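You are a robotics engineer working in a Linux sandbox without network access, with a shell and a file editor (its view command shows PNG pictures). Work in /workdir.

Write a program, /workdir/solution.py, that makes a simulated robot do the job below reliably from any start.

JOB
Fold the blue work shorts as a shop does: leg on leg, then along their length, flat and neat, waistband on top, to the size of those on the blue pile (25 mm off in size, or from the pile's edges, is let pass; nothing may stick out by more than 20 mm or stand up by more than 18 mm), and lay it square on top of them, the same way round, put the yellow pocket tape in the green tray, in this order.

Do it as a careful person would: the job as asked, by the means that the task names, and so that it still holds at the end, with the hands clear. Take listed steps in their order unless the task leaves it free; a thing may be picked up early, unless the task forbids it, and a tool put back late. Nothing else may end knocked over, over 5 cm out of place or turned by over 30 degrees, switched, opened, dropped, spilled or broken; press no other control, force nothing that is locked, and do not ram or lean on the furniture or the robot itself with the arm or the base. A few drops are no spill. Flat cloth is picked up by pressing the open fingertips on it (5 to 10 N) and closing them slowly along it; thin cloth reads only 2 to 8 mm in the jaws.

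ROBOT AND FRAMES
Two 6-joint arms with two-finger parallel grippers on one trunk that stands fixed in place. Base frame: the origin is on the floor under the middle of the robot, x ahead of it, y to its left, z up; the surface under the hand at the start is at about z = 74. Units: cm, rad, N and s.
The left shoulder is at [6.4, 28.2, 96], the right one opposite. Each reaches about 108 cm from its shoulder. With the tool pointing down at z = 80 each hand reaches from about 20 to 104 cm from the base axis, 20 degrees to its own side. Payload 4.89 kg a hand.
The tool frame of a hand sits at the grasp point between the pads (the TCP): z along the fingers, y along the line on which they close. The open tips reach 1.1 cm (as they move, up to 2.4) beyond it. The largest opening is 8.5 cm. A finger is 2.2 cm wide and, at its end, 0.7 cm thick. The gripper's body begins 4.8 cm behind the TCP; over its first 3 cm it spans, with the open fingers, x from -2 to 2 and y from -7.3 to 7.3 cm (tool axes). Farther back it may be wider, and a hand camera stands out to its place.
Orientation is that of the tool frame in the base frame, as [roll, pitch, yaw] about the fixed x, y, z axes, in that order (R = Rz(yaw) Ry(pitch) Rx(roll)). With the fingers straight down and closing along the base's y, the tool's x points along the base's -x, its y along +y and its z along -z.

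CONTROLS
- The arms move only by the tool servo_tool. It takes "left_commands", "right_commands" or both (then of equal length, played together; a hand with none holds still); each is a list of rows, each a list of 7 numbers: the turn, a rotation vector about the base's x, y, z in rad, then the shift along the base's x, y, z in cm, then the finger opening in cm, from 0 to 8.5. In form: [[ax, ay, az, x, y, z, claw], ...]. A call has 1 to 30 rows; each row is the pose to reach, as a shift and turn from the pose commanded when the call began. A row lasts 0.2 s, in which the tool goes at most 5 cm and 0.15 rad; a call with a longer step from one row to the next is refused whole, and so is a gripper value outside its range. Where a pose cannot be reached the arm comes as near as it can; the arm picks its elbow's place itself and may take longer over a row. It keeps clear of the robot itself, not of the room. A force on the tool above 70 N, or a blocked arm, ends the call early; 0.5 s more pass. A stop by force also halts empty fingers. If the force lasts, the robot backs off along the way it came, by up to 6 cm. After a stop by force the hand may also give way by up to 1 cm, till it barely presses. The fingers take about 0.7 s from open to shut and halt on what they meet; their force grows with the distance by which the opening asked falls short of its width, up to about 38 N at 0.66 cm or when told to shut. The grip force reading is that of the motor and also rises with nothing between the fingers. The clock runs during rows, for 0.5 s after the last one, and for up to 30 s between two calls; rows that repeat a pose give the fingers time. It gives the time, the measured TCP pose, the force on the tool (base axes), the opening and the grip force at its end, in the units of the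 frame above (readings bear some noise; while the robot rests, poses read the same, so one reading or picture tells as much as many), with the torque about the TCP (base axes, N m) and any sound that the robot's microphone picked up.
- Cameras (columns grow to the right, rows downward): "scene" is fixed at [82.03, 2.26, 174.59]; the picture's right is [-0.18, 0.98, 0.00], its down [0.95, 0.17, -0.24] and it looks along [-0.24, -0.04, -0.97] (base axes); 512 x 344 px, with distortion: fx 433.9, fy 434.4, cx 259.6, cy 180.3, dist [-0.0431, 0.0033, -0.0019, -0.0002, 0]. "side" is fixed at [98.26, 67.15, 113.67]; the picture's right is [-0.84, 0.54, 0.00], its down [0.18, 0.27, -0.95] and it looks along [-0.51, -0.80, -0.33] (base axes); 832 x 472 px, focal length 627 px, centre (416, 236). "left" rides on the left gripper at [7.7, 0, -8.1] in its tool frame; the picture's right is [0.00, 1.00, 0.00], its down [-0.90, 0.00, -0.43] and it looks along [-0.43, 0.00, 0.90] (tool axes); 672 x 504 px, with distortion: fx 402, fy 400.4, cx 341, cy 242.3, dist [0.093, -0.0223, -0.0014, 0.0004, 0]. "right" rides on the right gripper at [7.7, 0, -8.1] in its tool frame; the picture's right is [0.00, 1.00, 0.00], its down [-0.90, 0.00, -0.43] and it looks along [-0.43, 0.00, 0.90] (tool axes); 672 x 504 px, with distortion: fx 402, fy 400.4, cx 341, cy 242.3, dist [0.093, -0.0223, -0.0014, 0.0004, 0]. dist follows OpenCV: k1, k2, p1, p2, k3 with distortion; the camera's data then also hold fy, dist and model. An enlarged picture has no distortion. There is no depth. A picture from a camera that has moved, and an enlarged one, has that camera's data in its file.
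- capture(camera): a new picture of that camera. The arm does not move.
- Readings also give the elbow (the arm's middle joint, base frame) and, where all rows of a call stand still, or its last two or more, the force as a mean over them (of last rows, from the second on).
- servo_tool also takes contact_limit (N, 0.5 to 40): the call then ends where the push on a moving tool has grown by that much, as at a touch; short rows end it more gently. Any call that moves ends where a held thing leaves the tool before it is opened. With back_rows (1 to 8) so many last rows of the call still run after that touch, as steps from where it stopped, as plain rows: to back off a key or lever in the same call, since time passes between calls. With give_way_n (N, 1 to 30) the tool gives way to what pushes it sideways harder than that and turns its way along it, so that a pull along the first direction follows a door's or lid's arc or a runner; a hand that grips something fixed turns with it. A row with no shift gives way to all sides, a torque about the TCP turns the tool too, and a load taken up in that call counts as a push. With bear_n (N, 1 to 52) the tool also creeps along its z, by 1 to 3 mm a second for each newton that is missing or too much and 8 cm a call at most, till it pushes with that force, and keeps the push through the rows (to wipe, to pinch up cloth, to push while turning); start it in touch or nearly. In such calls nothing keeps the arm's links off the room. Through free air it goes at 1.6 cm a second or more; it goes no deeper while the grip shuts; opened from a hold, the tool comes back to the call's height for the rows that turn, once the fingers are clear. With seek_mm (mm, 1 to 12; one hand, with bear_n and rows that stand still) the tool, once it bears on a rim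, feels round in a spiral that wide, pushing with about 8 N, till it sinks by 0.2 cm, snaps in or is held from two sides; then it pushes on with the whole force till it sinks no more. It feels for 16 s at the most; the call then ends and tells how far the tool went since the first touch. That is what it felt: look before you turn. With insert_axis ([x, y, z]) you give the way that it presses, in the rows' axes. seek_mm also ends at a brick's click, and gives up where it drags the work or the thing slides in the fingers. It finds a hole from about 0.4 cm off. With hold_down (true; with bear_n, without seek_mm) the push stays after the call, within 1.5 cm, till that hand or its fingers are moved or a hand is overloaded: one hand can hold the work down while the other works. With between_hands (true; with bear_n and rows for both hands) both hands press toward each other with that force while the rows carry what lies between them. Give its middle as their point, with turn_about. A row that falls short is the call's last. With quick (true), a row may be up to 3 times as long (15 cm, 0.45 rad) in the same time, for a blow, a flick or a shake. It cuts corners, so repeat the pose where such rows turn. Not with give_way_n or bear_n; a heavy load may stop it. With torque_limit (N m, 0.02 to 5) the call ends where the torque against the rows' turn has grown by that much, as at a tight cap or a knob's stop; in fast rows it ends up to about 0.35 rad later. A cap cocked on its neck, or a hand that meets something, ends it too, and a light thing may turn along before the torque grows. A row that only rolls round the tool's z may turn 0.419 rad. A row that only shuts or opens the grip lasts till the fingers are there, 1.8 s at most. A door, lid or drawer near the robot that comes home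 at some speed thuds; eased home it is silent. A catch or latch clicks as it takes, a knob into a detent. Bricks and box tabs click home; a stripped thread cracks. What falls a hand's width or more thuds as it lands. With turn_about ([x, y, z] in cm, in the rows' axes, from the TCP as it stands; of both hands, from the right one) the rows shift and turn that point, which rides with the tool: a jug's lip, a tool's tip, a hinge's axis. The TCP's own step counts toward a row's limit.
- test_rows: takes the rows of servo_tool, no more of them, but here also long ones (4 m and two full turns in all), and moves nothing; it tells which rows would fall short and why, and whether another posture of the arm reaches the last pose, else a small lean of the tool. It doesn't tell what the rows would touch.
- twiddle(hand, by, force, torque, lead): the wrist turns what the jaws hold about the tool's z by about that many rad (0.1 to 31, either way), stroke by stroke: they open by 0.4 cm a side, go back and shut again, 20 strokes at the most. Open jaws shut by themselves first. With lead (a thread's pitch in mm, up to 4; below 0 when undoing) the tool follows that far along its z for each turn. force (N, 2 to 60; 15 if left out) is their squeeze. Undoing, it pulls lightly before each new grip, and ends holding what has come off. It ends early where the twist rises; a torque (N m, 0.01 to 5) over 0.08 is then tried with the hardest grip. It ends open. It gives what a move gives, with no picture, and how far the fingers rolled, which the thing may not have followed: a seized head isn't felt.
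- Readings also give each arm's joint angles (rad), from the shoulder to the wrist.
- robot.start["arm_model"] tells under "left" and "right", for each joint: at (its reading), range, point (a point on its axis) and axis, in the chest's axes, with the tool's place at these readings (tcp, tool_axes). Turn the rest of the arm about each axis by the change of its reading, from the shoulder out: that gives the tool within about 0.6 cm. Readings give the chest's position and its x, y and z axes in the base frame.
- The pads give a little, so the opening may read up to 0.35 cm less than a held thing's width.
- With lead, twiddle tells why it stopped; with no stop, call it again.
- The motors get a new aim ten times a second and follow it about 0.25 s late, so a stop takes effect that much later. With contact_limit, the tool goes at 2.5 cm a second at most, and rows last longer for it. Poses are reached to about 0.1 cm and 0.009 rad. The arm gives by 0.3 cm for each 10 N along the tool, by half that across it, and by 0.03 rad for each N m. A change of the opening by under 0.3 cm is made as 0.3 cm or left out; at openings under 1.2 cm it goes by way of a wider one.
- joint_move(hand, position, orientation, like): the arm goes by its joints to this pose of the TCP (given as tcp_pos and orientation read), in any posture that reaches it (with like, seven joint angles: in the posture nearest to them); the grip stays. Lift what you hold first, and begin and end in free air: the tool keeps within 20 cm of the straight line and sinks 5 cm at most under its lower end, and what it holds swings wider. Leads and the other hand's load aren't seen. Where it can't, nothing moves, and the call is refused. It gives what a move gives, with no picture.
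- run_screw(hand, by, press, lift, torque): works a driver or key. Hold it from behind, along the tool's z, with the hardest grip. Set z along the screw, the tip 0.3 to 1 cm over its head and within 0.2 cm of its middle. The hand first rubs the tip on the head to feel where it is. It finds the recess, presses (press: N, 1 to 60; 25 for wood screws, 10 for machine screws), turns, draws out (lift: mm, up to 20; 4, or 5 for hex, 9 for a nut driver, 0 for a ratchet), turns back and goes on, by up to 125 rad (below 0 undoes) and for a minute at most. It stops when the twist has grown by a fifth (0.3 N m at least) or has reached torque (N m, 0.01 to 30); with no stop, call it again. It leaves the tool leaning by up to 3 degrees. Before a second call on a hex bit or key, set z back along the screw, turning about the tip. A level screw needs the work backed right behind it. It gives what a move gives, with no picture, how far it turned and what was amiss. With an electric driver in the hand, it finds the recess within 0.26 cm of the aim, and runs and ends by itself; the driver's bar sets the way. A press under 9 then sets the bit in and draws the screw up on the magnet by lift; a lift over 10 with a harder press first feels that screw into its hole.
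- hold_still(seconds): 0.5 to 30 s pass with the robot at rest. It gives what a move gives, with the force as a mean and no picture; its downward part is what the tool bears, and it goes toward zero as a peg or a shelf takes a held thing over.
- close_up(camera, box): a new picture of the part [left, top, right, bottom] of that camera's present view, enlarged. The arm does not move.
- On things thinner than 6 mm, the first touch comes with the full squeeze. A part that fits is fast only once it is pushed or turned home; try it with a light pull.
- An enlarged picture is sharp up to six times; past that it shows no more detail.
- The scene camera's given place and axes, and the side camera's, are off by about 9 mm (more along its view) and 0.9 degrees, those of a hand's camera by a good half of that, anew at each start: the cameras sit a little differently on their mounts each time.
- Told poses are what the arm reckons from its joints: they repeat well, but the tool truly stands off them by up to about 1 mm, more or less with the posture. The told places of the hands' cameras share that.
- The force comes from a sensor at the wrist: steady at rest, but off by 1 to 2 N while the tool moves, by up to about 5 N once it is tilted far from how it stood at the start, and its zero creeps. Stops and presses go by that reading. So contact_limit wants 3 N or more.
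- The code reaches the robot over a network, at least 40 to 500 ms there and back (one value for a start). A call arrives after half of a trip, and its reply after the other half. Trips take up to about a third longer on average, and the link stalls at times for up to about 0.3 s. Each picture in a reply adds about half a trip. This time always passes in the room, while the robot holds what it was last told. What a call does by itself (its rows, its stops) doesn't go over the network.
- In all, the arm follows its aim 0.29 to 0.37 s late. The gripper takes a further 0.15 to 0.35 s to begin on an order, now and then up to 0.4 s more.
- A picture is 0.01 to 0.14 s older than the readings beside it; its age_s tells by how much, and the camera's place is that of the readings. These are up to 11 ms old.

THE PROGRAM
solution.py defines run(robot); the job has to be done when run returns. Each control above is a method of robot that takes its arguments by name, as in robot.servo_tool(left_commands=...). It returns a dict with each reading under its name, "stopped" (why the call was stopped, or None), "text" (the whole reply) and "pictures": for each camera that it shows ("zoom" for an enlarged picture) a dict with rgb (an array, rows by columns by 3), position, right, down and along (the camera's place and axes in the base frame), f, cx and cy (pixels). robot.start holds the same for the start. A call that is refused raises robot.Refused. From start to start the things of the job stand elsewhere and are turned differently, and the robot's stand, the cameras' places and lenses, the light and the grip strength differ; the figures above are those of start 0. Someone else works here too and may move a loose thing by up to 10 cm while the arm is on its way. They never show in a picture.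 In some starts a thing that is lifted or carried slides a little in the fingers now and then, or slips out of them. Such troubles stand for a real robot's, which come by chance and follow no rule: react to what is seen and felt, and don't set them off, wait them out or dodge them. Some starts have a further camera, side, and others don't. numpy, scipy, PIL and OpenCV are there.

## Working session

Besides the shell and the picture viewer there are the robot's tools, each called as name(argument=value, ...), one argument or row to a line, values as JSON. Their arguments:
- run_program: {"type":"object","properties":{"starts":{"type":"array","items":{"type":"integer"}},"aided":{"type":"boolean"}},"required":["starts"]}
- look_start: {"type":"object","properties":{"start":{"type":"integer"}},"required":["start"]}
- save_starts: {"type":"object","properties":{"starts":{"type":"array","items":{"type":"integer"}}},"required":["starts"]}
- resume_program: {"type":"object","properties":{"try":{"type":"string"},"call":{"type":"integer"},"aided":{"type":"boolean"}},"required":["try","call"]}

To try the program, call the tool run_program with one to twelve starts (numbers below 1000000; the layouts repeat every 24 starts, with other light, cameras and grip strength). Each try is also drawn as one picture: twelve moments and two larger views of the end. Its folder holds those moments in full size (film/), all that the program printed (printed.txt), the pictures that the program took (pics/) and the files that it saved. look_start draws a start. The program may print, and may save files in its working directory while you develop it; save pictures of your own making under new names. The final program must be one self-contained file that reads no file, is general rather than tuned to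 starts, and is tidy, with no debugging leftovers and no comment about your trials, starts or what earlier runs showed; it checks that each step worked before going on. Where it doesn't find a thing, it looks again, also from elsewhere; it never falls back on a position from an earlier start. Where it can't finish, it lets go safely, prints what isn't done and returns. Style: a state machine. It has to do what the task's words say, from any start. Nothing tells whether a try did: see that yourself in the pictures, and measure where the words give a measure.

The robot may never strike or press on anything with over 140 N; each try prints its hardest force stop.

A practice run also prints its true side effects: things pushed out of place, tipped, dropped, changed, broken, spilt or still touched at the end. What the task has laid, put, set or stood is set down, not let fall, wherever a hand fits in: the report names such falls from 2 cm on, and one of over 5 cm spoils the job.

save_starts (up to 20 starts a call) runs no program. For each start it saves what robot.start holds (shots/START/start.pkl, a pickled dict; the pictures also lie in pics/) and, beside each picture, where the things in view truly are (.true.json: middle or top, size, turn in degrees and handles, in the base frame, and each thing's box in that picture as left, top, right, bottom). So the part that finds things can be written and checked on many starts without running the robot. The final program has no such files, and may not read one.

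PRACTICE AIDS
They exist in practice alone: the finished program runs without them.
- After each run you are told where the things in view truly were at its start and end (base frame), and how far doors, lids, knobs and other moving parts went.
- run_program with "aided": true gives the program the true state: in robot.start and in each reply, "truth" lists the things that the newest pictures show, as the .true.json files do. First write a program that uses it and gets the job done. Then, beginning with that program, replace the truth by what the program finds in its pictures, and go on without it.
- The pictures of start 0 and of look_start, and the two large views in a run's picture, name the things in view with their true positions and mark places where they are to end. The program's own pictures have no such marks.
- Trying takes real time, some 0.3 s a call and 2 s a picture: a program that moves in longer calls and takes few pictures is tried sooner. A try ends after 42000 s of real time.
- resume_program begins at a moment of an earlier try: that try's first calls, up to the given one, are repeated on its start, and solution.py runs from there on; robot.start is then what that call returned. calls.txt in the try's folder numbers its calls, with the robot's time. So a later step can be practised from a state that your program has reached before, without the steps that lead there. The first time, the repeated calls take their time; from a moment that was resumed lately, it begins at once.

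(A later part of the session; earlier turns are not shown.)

```bash
cd /workdir; cat dev/core.py
```

```text
"""Folds the work shorts onto their pile, then puts the pocket tape in the tray.

Lengths are in cm and angles in degrees, in the robot's base frame.
"""
from collections import Counter, namedtuple
from enum import Enum, auto
from itertools import product

import cv2
import numpy as np
from scipy.ndimage import map_coordinates
from scipy.optimize import least_squares
from scipy.spatial.transform import Rotation

HANDS = ("left", "right")
SIDE = {"left": 1.0, "right": -1.0}
OTHER = {"left": "right", "right": "left"}
TABLE_Z = 74.0
UP = np.array([0.0, 0.0, 1.0])
DOWN = np.diag([-1.0, 1.0, -1.0])
WIDE = 8.5
FINGERTIP = 2.4
HAND_CORNERS = np.array([(10.0, -2.0, -8.1), (10.0, 2.0, -8.1), *product((-2.0, 2.0), (-7.3, 7.3), (-4.8,))])

WAIST, BAND, RISE, HIP, LENGTH = 37.6, 4.0, 28.7, 27.3, 46.5
HALF_SHORTS = np.array([(0.0, 0.0), (0.0, WAIST / 2), (-27.0, HIP), (-LENGTH, 29.7), (-LENGTH, 5.5), (-RISE, 0.0)])
HALF_WIDTHS = ((-2.0, 18.9), (-12.0, 22.8), (-21.0, 25.0))
TAPE_LABEL_Z = TABLE_Z + 2.6
TAPE_GRIP_Z = TABLE_Z + 2.5
TRAY_MIDDLE_Z = TABLE_Z + 1.2
TRAY_OUTLINE = np.array([(-7.0, -4.3), (7.0, -4.3), (7.0, 4.3), (-7.0, 4.3)])
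PILE_SIZE = np.array([26.9, 30.6])
PILE_TOP = TABLE_Z + 3.2
PILE_OUTLINE = np.array([(0.0, -0.2), (26.9, 0.0), (26.9, 19.0), (23.0, 19.0), (19.4, 21.2), (19.4, 28.8),
                         (18.0, 28.9), (17.9, 30.4), (4.0, 29.0), (0.0, 27.3)])


# ---------------------------------------------------------------- geometry

def first(items):
    """The first item that is there, or None."""
    return next((item for item in items if item is not None), None)


def unit(v):
    v = np.asarray(v, float)
    return v / max(np.linalg.norm(v), 1e-9)


def dist(a, b):
    return float(np.linalg.norm(np.asarray(a, float) - b))


def mix(a, b, share):
    return a + share * (b - a)


def heading(v):
    return float(np.degrees(np.arctan2(v[1], v[0])))


def direction(degrees):
    return np.array([np.cos(np.radians(degrees)), np.sin(np.radians(degrees))])


def left_of(v):
    return np.array([-v[1], v[0]])


def wrap(degrees, period=360.0):
    return (degrees + period / 2) % period - period / 2


def at(xy, z):
    return np.array([xy[0], xy[1], z], float)


def turn(axis, degrees):
    return Rotation.from_rotvec(unit(axis) * np.radians(degrees)).as_matrix()


def tool(yaw, tilt=0.0, towards=None):
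    """Fingers down and turned by yaw, then their tips swung by tilt towards a heading."""
    axis = at(-left_of(direction(yaw if towards is None else towards)), 0.0)
    return turn(axis, tilt) @ turn(UP, yaw) @ DOWN


def finger_reach(opening):
    """How far the fingertips stand beyond the TCP."""
    return FINGERTIP - 0.017 * opening ** 2


class Arm:
    """Closed-form reach and link positions of one arm."""

    OFFSET, UPPER, FORE, WRIST, TOOL = 13.3, 42.5, 39.2, 10.0, 24.2

    def __init__(self, start, hand):
        self.side = SIDE[hand]
        self.base = np.add(start["arm_model"][hand]["point"][0], start["chest position"])

    def azimuth(self, pos):
        d = np.asarray(pos[:2], float) - self.base[:2]
        return heading(d) + self.side * np.degrees(np.arcsin(self.OFFSET / max(np.linalg.norm(d), 14.0)))

    def wrist(self, pos, rot):
        centre = pos - self.TOOL * rot[:, 2]
        normal = at(left_of(direction(self.azimuth(centre))), 0.0)
        axis = unit(np.cross(rot[:, 2], normal))
        return centre, normal, axis, centre - self.WRIST * axis + self.side * self.OFFSET * normal

    def roll(self, pose):
        """How far the last joint is turned from the middle of its range."""
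        axis = self.wrist(pose.pos, pose.rot)[2]
        return heading((-axis @ pose.rot[:, 0], axis @ pose.rot[:, 1]))

    def reaches(self, pos, rot, spare=1.5):
        _, normal, axis, wrist = self.wrist(pos, rot)
        return (17.0 < dist(wrist, self.base) < self.UPPER + self.FORE - spare
                and abs(normal @ rot[:, 2]) < 0.9 and axis @ rot[:, 0] < 0.9)

    def within(self, pos, rot, spare=1.5):
        """The place, drawn in or out as far as the reach asks."""
        to_base = (self.base - pos)[:2]
        step = at(unit(to_base) * np.sign(np.linalg.norm(to_base) - 55.0), 0.0)
        return next((pos + k * step for k in range(13) if self.reaches(pos + k * step, rot, spare)), pos)

    def leaning_path(self, tips, rot, spare=1.5):
        """Poses with the shut fingertips at the tips, all swung out or in from rot as little as the reach asks.

        A pose is raised a little where the hand's body would touch the table.
        """
        axis = at(-left_of(direction(self.azimuth(tips[-1]))), 0.0)
        for tilt in sorted(np.arange(-50.0, 100.0, 2.5), key=abs):
            leaned = turn(axis, tilt) @ rot
            places = np.array(tips) - FINGERTIP * leaned[:, 2]
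            raised = np.maximum(TABLE_Z + 0.8 - places[:, 2] - (HAND_CORNERS @ leaned[2]).min(), 0.0)
            places[:, 2] += raised
            if leaned[2, 2] < 0.2 and raised.max() < 4.5 and all(self.reaches(pos, leaned, spare) for pos in places[::-1]):
                return [Pose(pos, leaned) for pos in places]
        return None

    def leaning(self, tip, rot):
        return first(self.leaning_path([tip], rot) or [])

    def spheres(self, pos, rot):
        """Centres and radii of balls that cover the arm and its hand."""
        centre, normal, axis, wrist = self.wrist(pos, rot)
        line, span = unit(wrist - self.base), dist(wrist, self.base)
        along = (self.UPPER ** 2 - self.FORE ** 2 + span ** 2) / (2 * span)
        elbow = self.base + along * line + np.sqrt(max(self.UPPER ** 2 - along ** 2, 0)) * np.cross(line, normal)
        inward = -self.side * self.OFFSET * normal
        links = [(self.base + inward, elbow + inward, 7.5), (elbow + inward, elbow, 7.5), (elbow, wrist, 6.5),
                 (wrist, wrist + inward, 6.5), (wrist + inward - 3 * axis, centre, 6.5),
                 (centre - 3 * rot[:, 2], pos - 12 * rot[:, 2], 6.0),
                 (pos + rot @ [0, -5, -7], pos + rot @ [0, 5, -7], 4.0),
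                 (pos + rot @ [0, -4, -1], pos + rot @ [0, 4, -1], 3.0),
                 (pos + rot @ [4, 0, -12], pos + rot @ [8, 0, -9], 4.0)]
        parts = [np.linspace([*a, r], [*b, r], int(dist(a, b) / 3) + 2) for a, b, r in links]
        return np.vstack(parts)


# ---------------------------------------------------------------- motion

class Trouble(Exception):
    """A step did not go as planned; the state machine decides how to go on."""


class Pose(namedtuple("Pose", "pos rot grip", defaults=(None, None, None))):

    @property
    def tip(self):
        return self.pos + FINGERTIP * self.rot[:, 2]


class Move:
    """Rows of 0.2 s for one or both hands, put together leg by leg and then played."""

    def __init__(self, body):
        self.body = body
        self.rows = [dict(body.aim)]
        self.hands = set()

    def end(self, hand):
        return self.rows[-1][hand]

    def to(self, goals, step=4.5, rows=1, smooth=False):
        """A leg to the goals, as straight as the reach allows; what a goal leaves out stays as it is."""
        legs = {}
        for hand, goal in goals.items():
            start = self.end(hand)
            shift = np.zeros(3) if goal.pos is None else goal.pos - start.pos
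            spin = np.zeros(3) if goal.rot is None else Rotation.from_matrix(goal.rot @ start.rot.T).as_rotvec()
            legs[hand] = start, shift, spin, 0.0 if goal.grip is None else goal.grip - start.grip
            rows = max(rows, np.linalg.norm(shift) / step, np.linalg.norm(spin) / (0.03 * max(step, 4.5)))
        count = int(np.ceil(rows * (1.5 if smooth else 1.0) - 1e-6))
        for s in np.arange(1, count + 1) / count:
            s = s * s * (3 - 2 * s) if smooth else s
            row = dict(self.rows[-1])
            for hand, (start, shift, spin, widen) in legs.items():
                pos, rot = start.pos + s * shift, Rotation.from_rotvec(s * spin).as_matrix() @ start.rot
                row[hand] = Pose(self.body.arm[hand].within(pos, rot, 0.5) if s < 1.0 else pos, rot, start.grip + s * widen)
            self.rows.append(row)
        self.hands.update(goals)
        return self

    def shift(self, hands, by, grip=None, **pace):
        return self.to({h: Pose(self.end(h).pos + by, None, grip) for h in hands}, **pace)

    def wait(self, hands, rows, grip=None):
        """Stays in place but for a hair's breadth, as rows that stand still would each wait for the fingers."""
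        for row in range(rows):
            self.to({h: Pose(self.end(h).pos + (0.12 * (-1) ** row, 0.0, 0.0), None,
                             None if grip is None else mix(self.end(h).grip, grip, 1 / (rows - row))) for h in hands})
        return self

    def run(self, **options):
        stopped = self.play(**options)
        if stopped:
            raise Trouble(stopped)

    def play(self, **options):
        """Returns why the robot stopped early, or None."""
        body, todo = self.body, self.rows[1:]
        while todo:
            rows = {h: np.array([self.command(body.aim[h], row[h]) for row in todo[:30]]) for h in self.hands}
            turned = np.max([np.linalg.norm(r[:, :3], axis=1) for r in rows.values()], axis=0)
            count = max(int(np.cumprod(turned < 2.0).sum()), 1)
            steps = np.vstack([np.diff(r[:count], axis=0, prepend=0.0) for r in rows.values()])
            quick = np.linalg.norm(steps[:, 3:6], axis=1).max() > 4.98 or np.linalg.norm(steps[:, :3], axis=1).max() > 0.149
            commands = {h + "_commands": np.round(r[:count], 4).tolist() for h, r in rows.items()}
            body.state = body.robot.servo_tool(**commands, **options, **({"quick": True} if quick else {}))
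            last, todo = todo[count - 1], todo[count:]
            for hand in self.hands:
                body.aim[hand] = Pose(body.pos(hand), body.rot(hand), last[hand].grip)
            if body.state["stopped"]:
                return body.state["stopped"]
            if any(dist(body.pos(h), last[h].pos) > 2.5 or dist(body.rot(h), last[h].rot) > 0.12 for h in self.hands):
                return "an arm fell short"
        return None

    @staticmethod
    def command(base, pose):
        return [*Rotation.from_matrix(pose.rot @ base.rot.T).as_rotvec(), *(pose.pos - base.pos), np.clip(pose.grip, 0.0, WIDE)]


class Body:
    """The robot's two hands: where they are, and what they see."""

    CAMERA = np.array([7.7, 0.0, -8.1])
    SIGHT = 21.0

    def __init__(self, robot):
        self.robot = robot
        self.state = robot.start
        self.arm = {h: Arm(robot.start, h) for h in HANDS}
        self.mounting = {}
        self.aim = {h: Pose(self.pos(h), self.rot(h), WIDE if self.opening(h) > 1.6 else 0.0) for h in HANDS}

    def pos(self, hand):
        return np.array(self.state[hand + "_tcp_pos"], float)

    def rot(self, hand):
        return Rotation.from_euler("xyz", self.state[hand + "_orientation"]).as_matrix()

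    def opening(self, hand):
        return self.state[hand + "_opening"]

    def move(self):
        return Move(self)

    def gap(self, poses):
        """The least distance between the two arms."""
        a, b = (self.arm[h].spheres(poses[h].pos, poses[h].rot) for h in HANDS)
        return float((np.linalg.norm(a[:, None, :3] - b[:, :3], axis=2) - a[:, None, 3] - b[:, 3]).min())

    def viewpoint(self, hand, target, distance, yaw=None):
        """The most upright pose from which the camera sees a place on the table clear of the fingers."""
        arm = self.arm[hand]
        azimuth = arm.azimuth(target)
        side = at(left_of(direction(azimuth if yaw is None else yaw)), 0.0)
        for slant in np.radians(sorted(np.arange(-40.0, 70.0, 4.0), key=lambda s: abs(s - 1.0))):
            sight = at(np.sin(slant) * direction(azimuth), -np.cos(slant))
            y = unit(side - (side @ sight) * sight)
            z = turn(y, self.SIGHT) @ sight
            rot = np.column_stack([np.cross(y, z), y, z])
            pos = at(target, TABLE_Z) - distance * sight - rot @ self.CAMERA
            if arm.reaches(pos, rot):
                return Pose(pos, rot, WIDE)
        raise Trouble("no view of that place")

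    def capture(self, camera):
        """A picture, with the parts that the robot itself hides marked."""
        pic = remounted(self.robot.capture(camera=camera)["pictures"][camera], self.mounting.get(camera, np.zeros(6)))
        hidden = robot_mask(pic, camera, {h: (self.arm[h], self.pos(h), self.rot(h), self.opening(h)) for h in HANDS})
        return {**pic, "camera": camera, "hidden": hidden}


# ---------------------------------------------------------------- pictures

def camera_axes(pic):
    return np.array([pic["right"], pic["down"], pic["along"]], float).T


def remounted(pic, error):
    """The picture with its camera shifted and turned by the error, in the camera's own axes."""
    axes = camera_axes(pic)
    right, down, along = (axes @ Rotation.from_rotvec(error[3:], degrees=True).as_matrix()).T
    return {**pic, "position": pic["position"] + axes @ error[:3], "right": right, "down": down, "along": along}


def mounting_error(sightings):
    """The camera's error that makes its sightings of one mark agree, and the worst miss that is left."""
    def misses(x):
        found = []
        for pic, point in sightings:
            moved = remounted(pic, x[:6])
            ray = camera_axes(moved) @ camera_axes(pic).T @ (point - pic["position"])
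            found.append((moved["position"] + ray * (point[2] - moved["position"][2]) / ray[2])[:2] - x[6:])
        return np.ravel(found)

    fit = least_squares(lambda x: np.r_[misses(x) / 0.15, x[:6] / 0.5], np.r_[np.zeros(6), sightings[-1][1][:2]]).x
    return fit[:6], np.abs(misses(fit)).max()


def project(pic, points):
    d = np.asarray(points, np.float32) - np.float32(pic["position"])
    depth = d @ np.float32(pic["along"])
    safe = np.maximum(depth, 0.5)
    x, y = d @ np.float32(pic["right"]) / safe, d @ np.float32(pic["down"]) / safe
    k1, k2, p1, p2, _ = pic.get("dist", np.zeros(5))
    r2 = np.minimum(x * x + y * y, 1.5)
    gain = 1 + r2 * (k1 + r2 * k2)
    u = pic["cx"] + pic["f"] * (x * gain + 2 * p1 * x * y + p2 * (r2 + 2 * x * x))
    v = pic["cy"] + pic.get("fy", pic["f"]) * (y * gain + 2 * p2 * x * y + p1 * (r2 + 2 * y * y))
    return np.stack([u, v], -1).astype(np.float32), depth


def robot_mask(pic, camera, hands):
    mask = np.zeros(pic["rgb"].shape[:2], np.uint8)
    for hand, (arm, pos, rot, opening) in hands.items():
        if hand == camera:
            for side in (-1, 1):
                inner, end = opening / 2 - 0.5, finger_reach(opening) + 0.3
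                finger = [(x, side * y, z) for x in (-1.65, 1.65) for y, z in
                          ((inner, end), (inner + 2.0, end), (inner + 4.1, -3.5), (inner - 0.6, -5.0), (inner + 4.1, -5.0))]
                pixels, _ = project(pic, pos + np.array(finger) @ rot.T)
                cv2.fillConvexPoly(mask, cv2.convexHull(pixels.astype(np.int32)), 1)
< truncated lines 349-433 >
....., 0]
        self.blue = colour[..., 2] - colour[..., 0]
        grey = np.log(cv2.GaussianBlur(pic["rgb"].astype(np.float32).sum(2), (0, 0), 0.7) + 10.0)
        self.grey = cv2.GaussianBlur(cv2.remap(grey, pixels, None, cv2.INTER_LINEAR), (0, 0), 0.8)

    def table(self):
        return self.seen & (self.light > -0.42) & (np.abs(self.blue) < 0.12) & (np.abs(self.green) < 0.07)

    def cloth(self):
        return (self.seen & (self.blue - 0.2 * self.light > 0.3) & (self.blue > -0.1) & (self.light < -0.3)
                & (self.green < 0.72 * self.blue + 0.08))

    def yellow(self):
        return self.seen & (self.blue < -0.55) & (self.green < 0.1) & (self.green > -0.31) & (self.light > -0.9)

    def tray(self):
        return self.seen & (self.green > 0.4) & (self.green - self.blue > 0.3)


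def cloth_in(views):
    """Cells that some view shows as cloth and none as bare table."""
    return np.any([v.cloth() for v in views], axis=0) & ~np.any([v.table() for v in views], axis=0)


def best_span(values):
    """First and last index of the run with the largest sum."""
    total = np.r_[0.0, np.cumsum(values)]
    last = int(np.argmax(total - np.minimum.accumulate(total)))
    return int(np.argmin(total[:last + 1])), last


def best_path(gain, bend):
    """For each row the column of the path that gathers the most gain, where a step sideways costs bend."""
    total, steps = gain[0], []
    for row in gain[1:]:
        ways = np.array([np.r_[-np.inf, total[:-1]] - bend, total, np.r_[total[1:], -np.inf] - bend])
        total = ways.max(0) + row
        steps.append(ways.argmax(0) - 1)
    path = [int(total.argmax())]
    for step in steps[::-1]:
        path.insert(0, path[0] + step[path[0]])
    return np.arange(len(gain)), np.array(path)


class Table:
    """The rectangle of the table top; inward points from its near edge to its far edge."""

    def __init__(self, views):
        votes = np.zeros(Grid.SHAPE, np.float32)
        for v in views:
            plain = v.table()
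            votes += np.where(plain, np.clip(1.4 + 5 * v.light, -0.3, 1), np.where(v.cloth() | v.tray(), -0.05, -1.0)) * v.seen
        votes = np.clip(votes, -1, 1) - 0.02
        parts = Grid.blobs(Grid.morph(votes > 0.5, cv2.MORPH_OPEN, 1.5), 1500.0)
        if not parts:
            raise Trouble("the table is not in view")
        (cx, cy), (w, h), angle = cv2.minAreaRect(Grid.outline(parts[0]).astype(np.float32))
        angle += 90.0 if w > h else 0.0
        angle += 180.0 if direction(angle) @ (cx, cy) < 0 else 0.0
        fits = [self.fit(votes, np.array([cx, cy]), angle + change) for change in np.arange(-6.0, 6.1, 0.5)]
        _, self.yaw, self.middle, self.half = max(fits, key=lambda f: f[0])
        self.yaw = wrap(self.yaw)
        self.inward = direction(self.yaw)
        self.across = left_of(self.inward)
        self.mask = self.clearance(Grid.XY) > 0.0

    @staticmethod
    def fit(votes, middle, yaw):
        steps = np.arange(-80.0, 80.0, 0.5)
        axes = np.array([direction(yaw), left_of(direction(yaw))])
        cut = Grid.read(votes, middle + steps[:, None, None] * axes[0] + steps[None, :, None] * axes[1])
        rows, cols = (130, 190), (90, 230)
        for _ in range(3):
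            rows = best_span(cut[:, cols[0]:cols[1]].sum(1))
            cols = best_span(cut[rows[0]:rows[1]].sum(0))
        spans = np.array([rows, cols]) * 0.5 - 80.25
        return cut[rows[0]:rows[1], cols[0]:cols[1]].sum(), yaw, middle + spans.mean(1) @ axes, np.diff(spans)[:, 0] / 2

    def clearance(self, xy):
        """How far a point lies inside the nearest edge."""
        d = np.asarray(xy) - self.middle
        return np.minimum(self.half[0] - np.abs(d @ self.inward), self.half[1] - np.abs(d @ self.across))


def inward_at(mask, point, radius=5.0):
    inside = Grid.XY[mask]
    return unit(inside[np.linalg.norm(inside - point, axis=1) < radius].mean(0) - point)


def corners(mask, radius=4.0):
    """Convex corners of an outline, the sharpest first, as (tip, inward direction, opening angle)."""
    size = 2 * int(radius / Grid.CELL) + 1
    disc = cv2.getStructuringElement(cv2.MORPH_ELLIPSE, (size, size)).astype(np.float32)
    line = Grid.outline(mask)
    angle = 360.0 * Grid.read(cv2.filter2D(mask.astype(np.float32), -1, disc / disc.sum()), line)
    found = []
    for k in np.argsort(angle):
        if angle[k] > 150.0:
            break
        if all(dist(line[k], tip) > 1.5 * radius for tip, _, _ in found):
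            found.append((line[k], inward_at(mask, line[k]), float(angle[k])))
    return found


class Frame:
    """Axes of a thing on the table: a runs along its length, b to the right of that."""

    def __init__(self, origin, yaw):
        self.origin, self.yaw = np.asarray(origin, float), yaw
        self.a = direction(yaw)
        self.b = -left_of(self.a)

    def place(self, ab):
        return self.origin + np.asarray(ab, float) @ np.array([self.a, self.b])

    def local(self, xy):
        return (np.asarray(xy) - self.origin) @ np.array([self.a, self.b]).T

    def moved(self, ab):
        return Frame(self.place(ab), self.yaw)

    def along(self, points, weights=None):
        """The frame shifted sideways and turned so that its a axis runs through the points."""
        slope, offset = np.polyfit(*self.local(points).T, 1, w=weights)
        return Frame(self.place((0.0, offset)), self.yaw - np.degrees(np.arctan(slope)))


def patch(a_range, b_range, count=8):
    return np.array([(a, b) for a in np.linspace(*a_range, count) for b in np.linspace(*b_range, count)])


def line_between(start, end, spacing=0.5):
    return np.linspace(start, end, int(dist(start, end) / spacing) + 2)


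def along_outline(polygon, spacing=1.0):
    return np.vstack([line_between(p, q, spacing)[:-1] for p, q in zip(polygon, np.roll(polygon, -1, axis=0))])


def whole_part(view, mask, table, least, most):
    """The largest part of the mask on the table, if its area is right and all of it is in the picture."""
    parts = Grid.blobs(Grid.morph(mask & (table.clearance(Grid.XY) > -1.0), cv2.MORPH_CLOSE, 0.5), least)
    return next((part for part in parts if Grid.area(part) < most and view.seen[Grid.morph(part, cv2.MORPH_DILATE, 0.5)].all()), None)


def find_tape(pic, table):
    view = TopView(pic, TAPE_LABEL_Z, table.mask)
    part = whole_part(view, view.yellow(), table, 12.0, 50.0)
    if part is None or table.clearance(Grid.XY[part].mean(0)) < 1.0 or np.ptp(Grid.XY[part], axis=0).max() > 10.0:
        return None
    label = part & (view.light < -0.7) & (view.blue > -0.3)
    return Frame(Grid.XY[label if Grid.area(label) > 2.0 else part].mean(0), table.yaw)


def find_tray(pic, table):
    view = TopView(pic, TRAY_MIDDLE_Z, table.mask)
    part = whole_part(view, view.tray(), table, 70.0, 250.0)
    if part is None:
        return None
    middle, (w, h), angle = cv2.minAreaRect(Grid.outline(part).astype(np.float32))
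    return Frame(middle, angle + (90.0 if h > w else 0.0))


def find_pile(pics, table):
    """The pile's frame, from the corner where its fold meets its straight side."""
    views = [TopView(pic, PILE_TOP - 0.6, table.mask) for pic in pics]
    cloth = Grid.morph(cloth_in(views) & (table.clearance(Grid.XY) > -2.0), cv2.MORPH_CLOSE, 0.5)
    votes = np.where(cloth, 1.0, -1.0 * np.any([v.seen for v in views], axis=0)).astype(np.float32)[::4, ::4]
    middle, best = PILE_SIZE / 2, (-np.inf,)
    for yaw in range(0, 360, 6):
        shape = np.round(Frame((25, 25), yaw).place(PILE_OUTLINE - middle) * 16).astype(np.int32)
        inside = cv2.fillPoly(np.zeros((51, 51), np.uint8), [shape], 1, shift=4)
        ring = cv2.dilate(inside, np.ones((5, 5), np.uint8)) - inside
        score = cv2.filter2D(votes, -1, (inside / inside.sum() - ring / ring.sum()).astype(np.float32) / 2)
        cell = np.unravel_index(np.argmax(score), score.shape)
        best = max(best, (score[cell], yaw, *Grid.XY[::4, ::4][cell]))
    if best[0] < 0.76:
        return None
    outside, rim = Grid.outside(cloth), along_outline(PILE_OUTLINE) - middle
    start = np.array(best[1:])
    fit = least_squares(lambda p: outside(Frame(p[1:] + start[1:] - 10.0, p[0] + start[0] - 10.0).place(rim)), [10.0] * 3,
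                        loss="cauchy", f_scale=0.5, diff_step=0.01).x + start - 10.0
    return Frame(fit[1:], wrap(fit[0])).moved(-middle)


def far_edge(pic, pile, table):
    """How far the cloth reaches ahead, in lanes along the pile's length; NaN in lanes that are hidden."""
    view, ahead = TopView(pic, PILE_TOP, table.mask), np.arange(22.0, 40.0, 0.25)
    lanes = pile.place(np.dstack(np.meshgrid(ahead, np.arange(4.0, 14.1))))
    cloth, bare = Grid.read(view.cloth(), lanes) & (table.clearance(lanes) > 1.0), Grid.read(view.seen & ~view.cloth(), lanes)
    ends = [best_span(lane)[1] for lane in cloth * 1.0 - bare]
    return np.array([ahead[end - 1] if end and lane[end:end + 6].any() else np.nan for end, lane in zip(ends, bare | (table.clearance(lanes) < 1.0))])


def stack_fault(pic, pile, table):
    """What is amiss with the shorts on the pile, or None."""
    view = TopView(pic, PILE_TOP + 0.8, table.mask)
    shape = Grid.fill(pile.place(PILE_OUTLINE))
    unshaded = view.blue > 0.5 * np.median(view.blue[shape])
    cloth = Grid.morph(view.cloth() & unshaded & (table.clearance(Grid.XY) > 1.5), cv2.MORPH_OPEN, 0.5)
    stack = first(part for part in Grid.blobs(cloth, 300.0) if (part & shape).any())
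    if stack is None:
        raise Trouble("the pile is not in view")
    if np.max(np.abs(pile.local(Grid.XY[stack]) - PILE_SIZE / 2) - PILE_SIZE / 2) > 2.5 or Grid.depth(~shape)[stack].max() > 3.5:
        return "the shorts stick out over the pile"
    grey = Grid.sample(view.grey, pile.place(np.dstack(np.meshgrid(np.arange(3.25, 25.3, 0.25), np.arange(2.5, 15.6, 0.5)))))
    ridge = np.clip(grey[:, 3:-3] - np.maximum(grey[:, :-6], grey[:, 6:]), -0.05, 0.2)
    return "a fold runs across the top of the shorts" if ridge[best_path(ridge, 0.004)].mean() > 0.07 else None


class Shorts:
    """The shorts as they lie on the table, seen from above."""

    def __init__(self, views, mask):
        self.views, self.mask = views, mask
        self.outside = Grid.outside(mask)
        self.outline = Grid.outline(mask)
        self.middle = Grid.XY[mask].mean(0)
        self.area = Grid.area(mask)
        self.seen = np.any([view.seen for view in views], axis=0)

    def all_in_view(self, table):
        rim = Grid.morph(self.mask, cv2.MORPH_DILATE, 1.0) & ~self.mask & table.mask
        return bool(rim.any() and self.seen[rim].mean() > 0.95)

    def edge(self, start, way, most):
        """How far one goes from start before leaving the cloth."""
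        steps = np.arange(0.0, most, 0.1)
        inside = self.outside(start + steps[:, None] * way) < 0.0
        return most if inside.all() else float(steps[np.argmin(inside)])

    def farthest(self, way):
        return self.outline[np.argmax(self.outline @ way)]

    def two_corners(self, frame, flare):
        """The left and the right corner of the end that the frame points to; with more flare, ones farther to the sides."""
        return [self.farthest(frame.a - SIDE[h] * flare * frame.b) for h in HANDS]

    def notch(self, start, end):
        """How far the cloth's edge recedes from the line between two points."""
        return float(self.outside(line_between(mix(start, end, 0.25), mix(start, end, 0.75))).max())

    def trace(self, frame, length, stray):
        """Follows a stitched line back from the frame's origin; gives its points and how plain each is."""
        strip = frame.place(np.dstack(np.meshgrid(-np.arange(0.0, length, 0.5), np.arange(-stray - 0.5, stray + 0.51, 0.25), indexing="ij")))
        gain = 0.0
        for view in self.views:
            grey = Grid.sample(view.grey, strip)
            valley = np.minimum(grey[:, :-4], grey[:, 4:]) - grey[:, 2:-2]
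            faint = np.maximum(grey[:, :-4], grey[:, 4:]) - grey[:, 2:-2] < 0.2
            gain = np.maximum(gain, np.clip((valley - 0.008) / 0.018, 0.0, 1.4) * faint * Grid.read(view.seen, strip[:, 2:-2]))
        path = best_path(gain, 0.3)
        return strip[:, 2:-2][path], np.minimum(gain[path], 1.0)

    def centre_seam(self, guess):
        """The frame at the waist's end of the centre seam, and the crotch, of shorts that lie with their waist where the guess points."""
        for _ in range(2):
            left, right = self.two_corners(guess, 0.5)
            guess = Frame(mix(left, right, 0.5), heading(left - right) - 90.0)
        across = np.arange(-8.0, 8.1, 0.25)
        depths = np.array([15.0 + self.edge(guess.place((-15.0, b)), -guess.a, 25.0) for b in across])
        seam = Frame(guess.origin, heading(guess.origin - guess.place((-depths.min(), across[depths < depths.min() + 0.8].mean()))))
        points, plain = self.trace(seam.moved((-5.5, 0.0)), 20.0, 4.0)
        if plain.mean() > 0.6:
            seam = seam.along(points, plain + 0.01)
        top, crotch = (seam.place((start + way * self.edge(seam.place((start, 0.0)), way * seam.a, 20.0), 0.0)) for start, way in ((-8.0, 1.0), (-18.0, -1.0)))
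        return Frame(top, seam.yaw), crotch

    def widths(self, seam):
        """By how much each half is wider than a flat one, from the waist down to the hip."""
        return np.array([[8.0 + self.edge(seam.place((a, 8.0 * side)), side * seam.b, 26.0) - width
                          for a, width in HALF_WIDTHS] for side in (-1.0, 1.0)])

    def band(self, seam):
        """How far the waistband's stitching lies from the waist's edge: less than its depth where it is tucked under."""
        points, plain = self.trace(Frame(seam.place((-4.5, -14.0)), seam.yaw + 90.0), 28.0, 3.5)
        return float(-np.median(seam.local(points[14:-14])[:, 0])) if plain.mean() > 0.5 else BAND

    def doubled(self, guess):
        """The frame at the waist's end of the fold of shorts that lie leg on leg."""
        frame = guess
        for _ in range(2):
            starts = frame.place([(a, 10.0) for a in np.arange(-26.0, -3.9, 1.0)])
            frame = frame.along([start - self.edge(start, -frame.b, 16.0) * frame.b for start in starts])
        ahead = np.median([self.edge(frame.place((-10.0, b)), frame.a, 18.0) for b in np.arange(2.0, 14.0)])
        return frame.moved((ahead - 10.0, 0.0))

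    def lacks(self, polygon, table):
        """How far the cloth falls short of a shape's outline, where that lies on the table."""
        rim = along_outline(polygon)
        rim = rim[(table.clearance(rim) > 1.5) & Grid.read(self.seen, rim)]
        return float(self.outside(rim).max()) if len(rim) else np.inf

    def beyond(self, polygon):
        """How far the cloth sticks out of a shape, and where."""
        out = Grid.read(Grid.depth(~Grid.fill(polygon)), self.outline)
        return float(out.max()), self.outline[np.argmax(out)]
```

```bash
cd /workdir; sed -n 345,436p dev/core.py
```

```text
                finger = [(x, side * y, z) for x in (-1.65, 1.65) for y, z in
                          ((inner, end), (inner + 2.0, end), (inner + 4.1, -3.5), (inner - 0.6, -5.0), (inner + 4.1, -5.0))]
                pixels, _ = project(pic, pos + np.array(finger) @ rot.T)
                cv2.fillConvexPoly(mask, cv2.convexHull(pixels.astype(np.int32)), 1)
        else:
            balls = arm.spheres(pos, rot)
            for pixel, depth, radius in zip(*project(pic, balls[:, :3]), balls[:, 3]):
                if depth > 8.0:
                    cv2.circle(mask, (int(pixel[0]), int(pixel[1])), int(1.15 * pic["f"] * radius / depth), 1, -1)
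    return mask.astype(bool)


class Grid:
    """Square cells over the table's plane: columns run along x, rows along y."""

    CELL = 0.25
    ORIGIN = np.array([5.0, -80.0])
    SHAPE = (660, 540)
    XY = ORIGIN + CELL * np.dstack(np.meshgrid(np.arange(SHAPE[1]), np.arange(SHAPE[0])))

    @classmethod
    def cells(cls, xy):
        return np.round((np.asarray(xy) - cls.ORIGIN) / cls.CELL).astype(np.int32)

    @classmethod
    def fill(cls, polygon):
        return cv2.fillPoly(np.zeros(cls.SHAPE, np.uint8), [cls.cells(polygon)], 1).astype(bool)

    @classmethod
    def read(cls, image, xy):
        c = cls.cells(xy)
        return image[np.clip(c[..., 1], 0, cls.SHAPE[0] - 1), np.clip(c[..., 0], 0, cls.SHAPE[1] - 1)]

    @classmethod
    def sample(cls, image, xy):
        cells = (np.reshape(xy, (-1, 2)) - cls.ORIGIN) / cls.CELL
        return map_coordinates(image, cells.T[::-1], order=1, mode="nearest").reshape(np.shape(xy)[:-1])

    @classmethod
    def morph(cls, mask, operation, radius):
        size = 2 * int(round(radius / cls.CELL)) + 1
        disc = cv2.getStructuringElement(cv2.MORPH_ELLIPSE, (size, size))
        return cv2.morphologyEx(mask.astype(np.uint8), operation, disc).astype(bool)

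    @classmethod
    def depth(cls, mask):
        """How far each cell lies inside the mask."""
        return cls.CELL * cv2.distanceTransform(mask.astype(np.uint8), cv2.DIST_L2, 5)

    @classmethod
    def outside(cls, mask):
        """A function that gives how far points lie outside the mask; inside, it is below zero."""
        field = cls.depth(~mask) - cls.depth(mask)
        return lambda xy: cls.sample(field, xy)

    @classmethod
    def area(cls, mask):
        return float(mask.sum()) * cls.CELL ** 2

    @classmethod
    def blobs(cls, mask, least):
        """Connected parts of at least that area, the largest first, with their holes filled."""
        found, _ = cv2.findContours(mask.astype(np.uint8), cv2.RETR_EXTERNAL, cv2.CHAIN_APPROX_SIMPLE)
        found = sorted((c for c in found if cv2.contourArea(c) * cls.CELL ** 2 >= least), key=cv2.contourArea, reverse=True)
        return [cv2.fillPoly(np.zeros(cls.SHAPE, np.uint8), [c], 1).astype(bool) for c in found]

    @classmethod
    def outline(cls, mask):
        found, _ = cv2.findContours(mask.astype(np.uint8), cv2.RETR_EXTERNAL, cv2.CHAIN_APPROX_NONE)
        return cls.ORIGIN + cls.CELL * max(found, key=cv2.contourArea)[:, 0]


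class TopView:
    """A picture laid onto a level plane, with its colours taken relative to the table's."""

    def __init__(self, pic, z=TABLE_Z, table=None):
        pixels, depth = project(pic, np.dstack([Grid.XY, np.full(Grid.SHAPE, z)]))
        rgb = cv2.remap(pic["rgb"], pixels, None, cv2.INTER_LINEAR)
        free = np.uint8(~pic["hidden"])
        free[:2] = free[-2:] = free[:, :2] = free[:, -2:] = 0
        self.seen = cv2.remap(free, pixels, None, cv2.INTER_NEAREST).astype(bool) & (depth > 1.0)
        colour = np.log(cv2.GaussianBlur(rgb.astype(np.float32), (0, 0), 0.8) + 3.0)
        where = self.seen if table is None else self.seen & table
        samples = colour[where][::7] if where.sum() > 700 else colour.reshape(-1, 3)[::7]
        warm = 2 * samples[:, 0] - samples[:, 2]
        white = np.median(samples[warm >= np.percentile(warm, 85)], axis=0)
        colour -= white
        self.light = colour[..., 0]
        self.green = colour[..., 1] - colour[..., 0]
        self.blue = colour[..., 2] - colour[..., 0]
        grey = np.log(cv2.GaussianBlur(pic["rgb"].astype(np.float32).sum(2), (0, 0), 0.7) + 10.0)
        self.grey = cv2.GaussianBlur(cv2.remap(grey, pixels, None, cv2.INTER_LINEAR), (0, 0), 0.8)
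```

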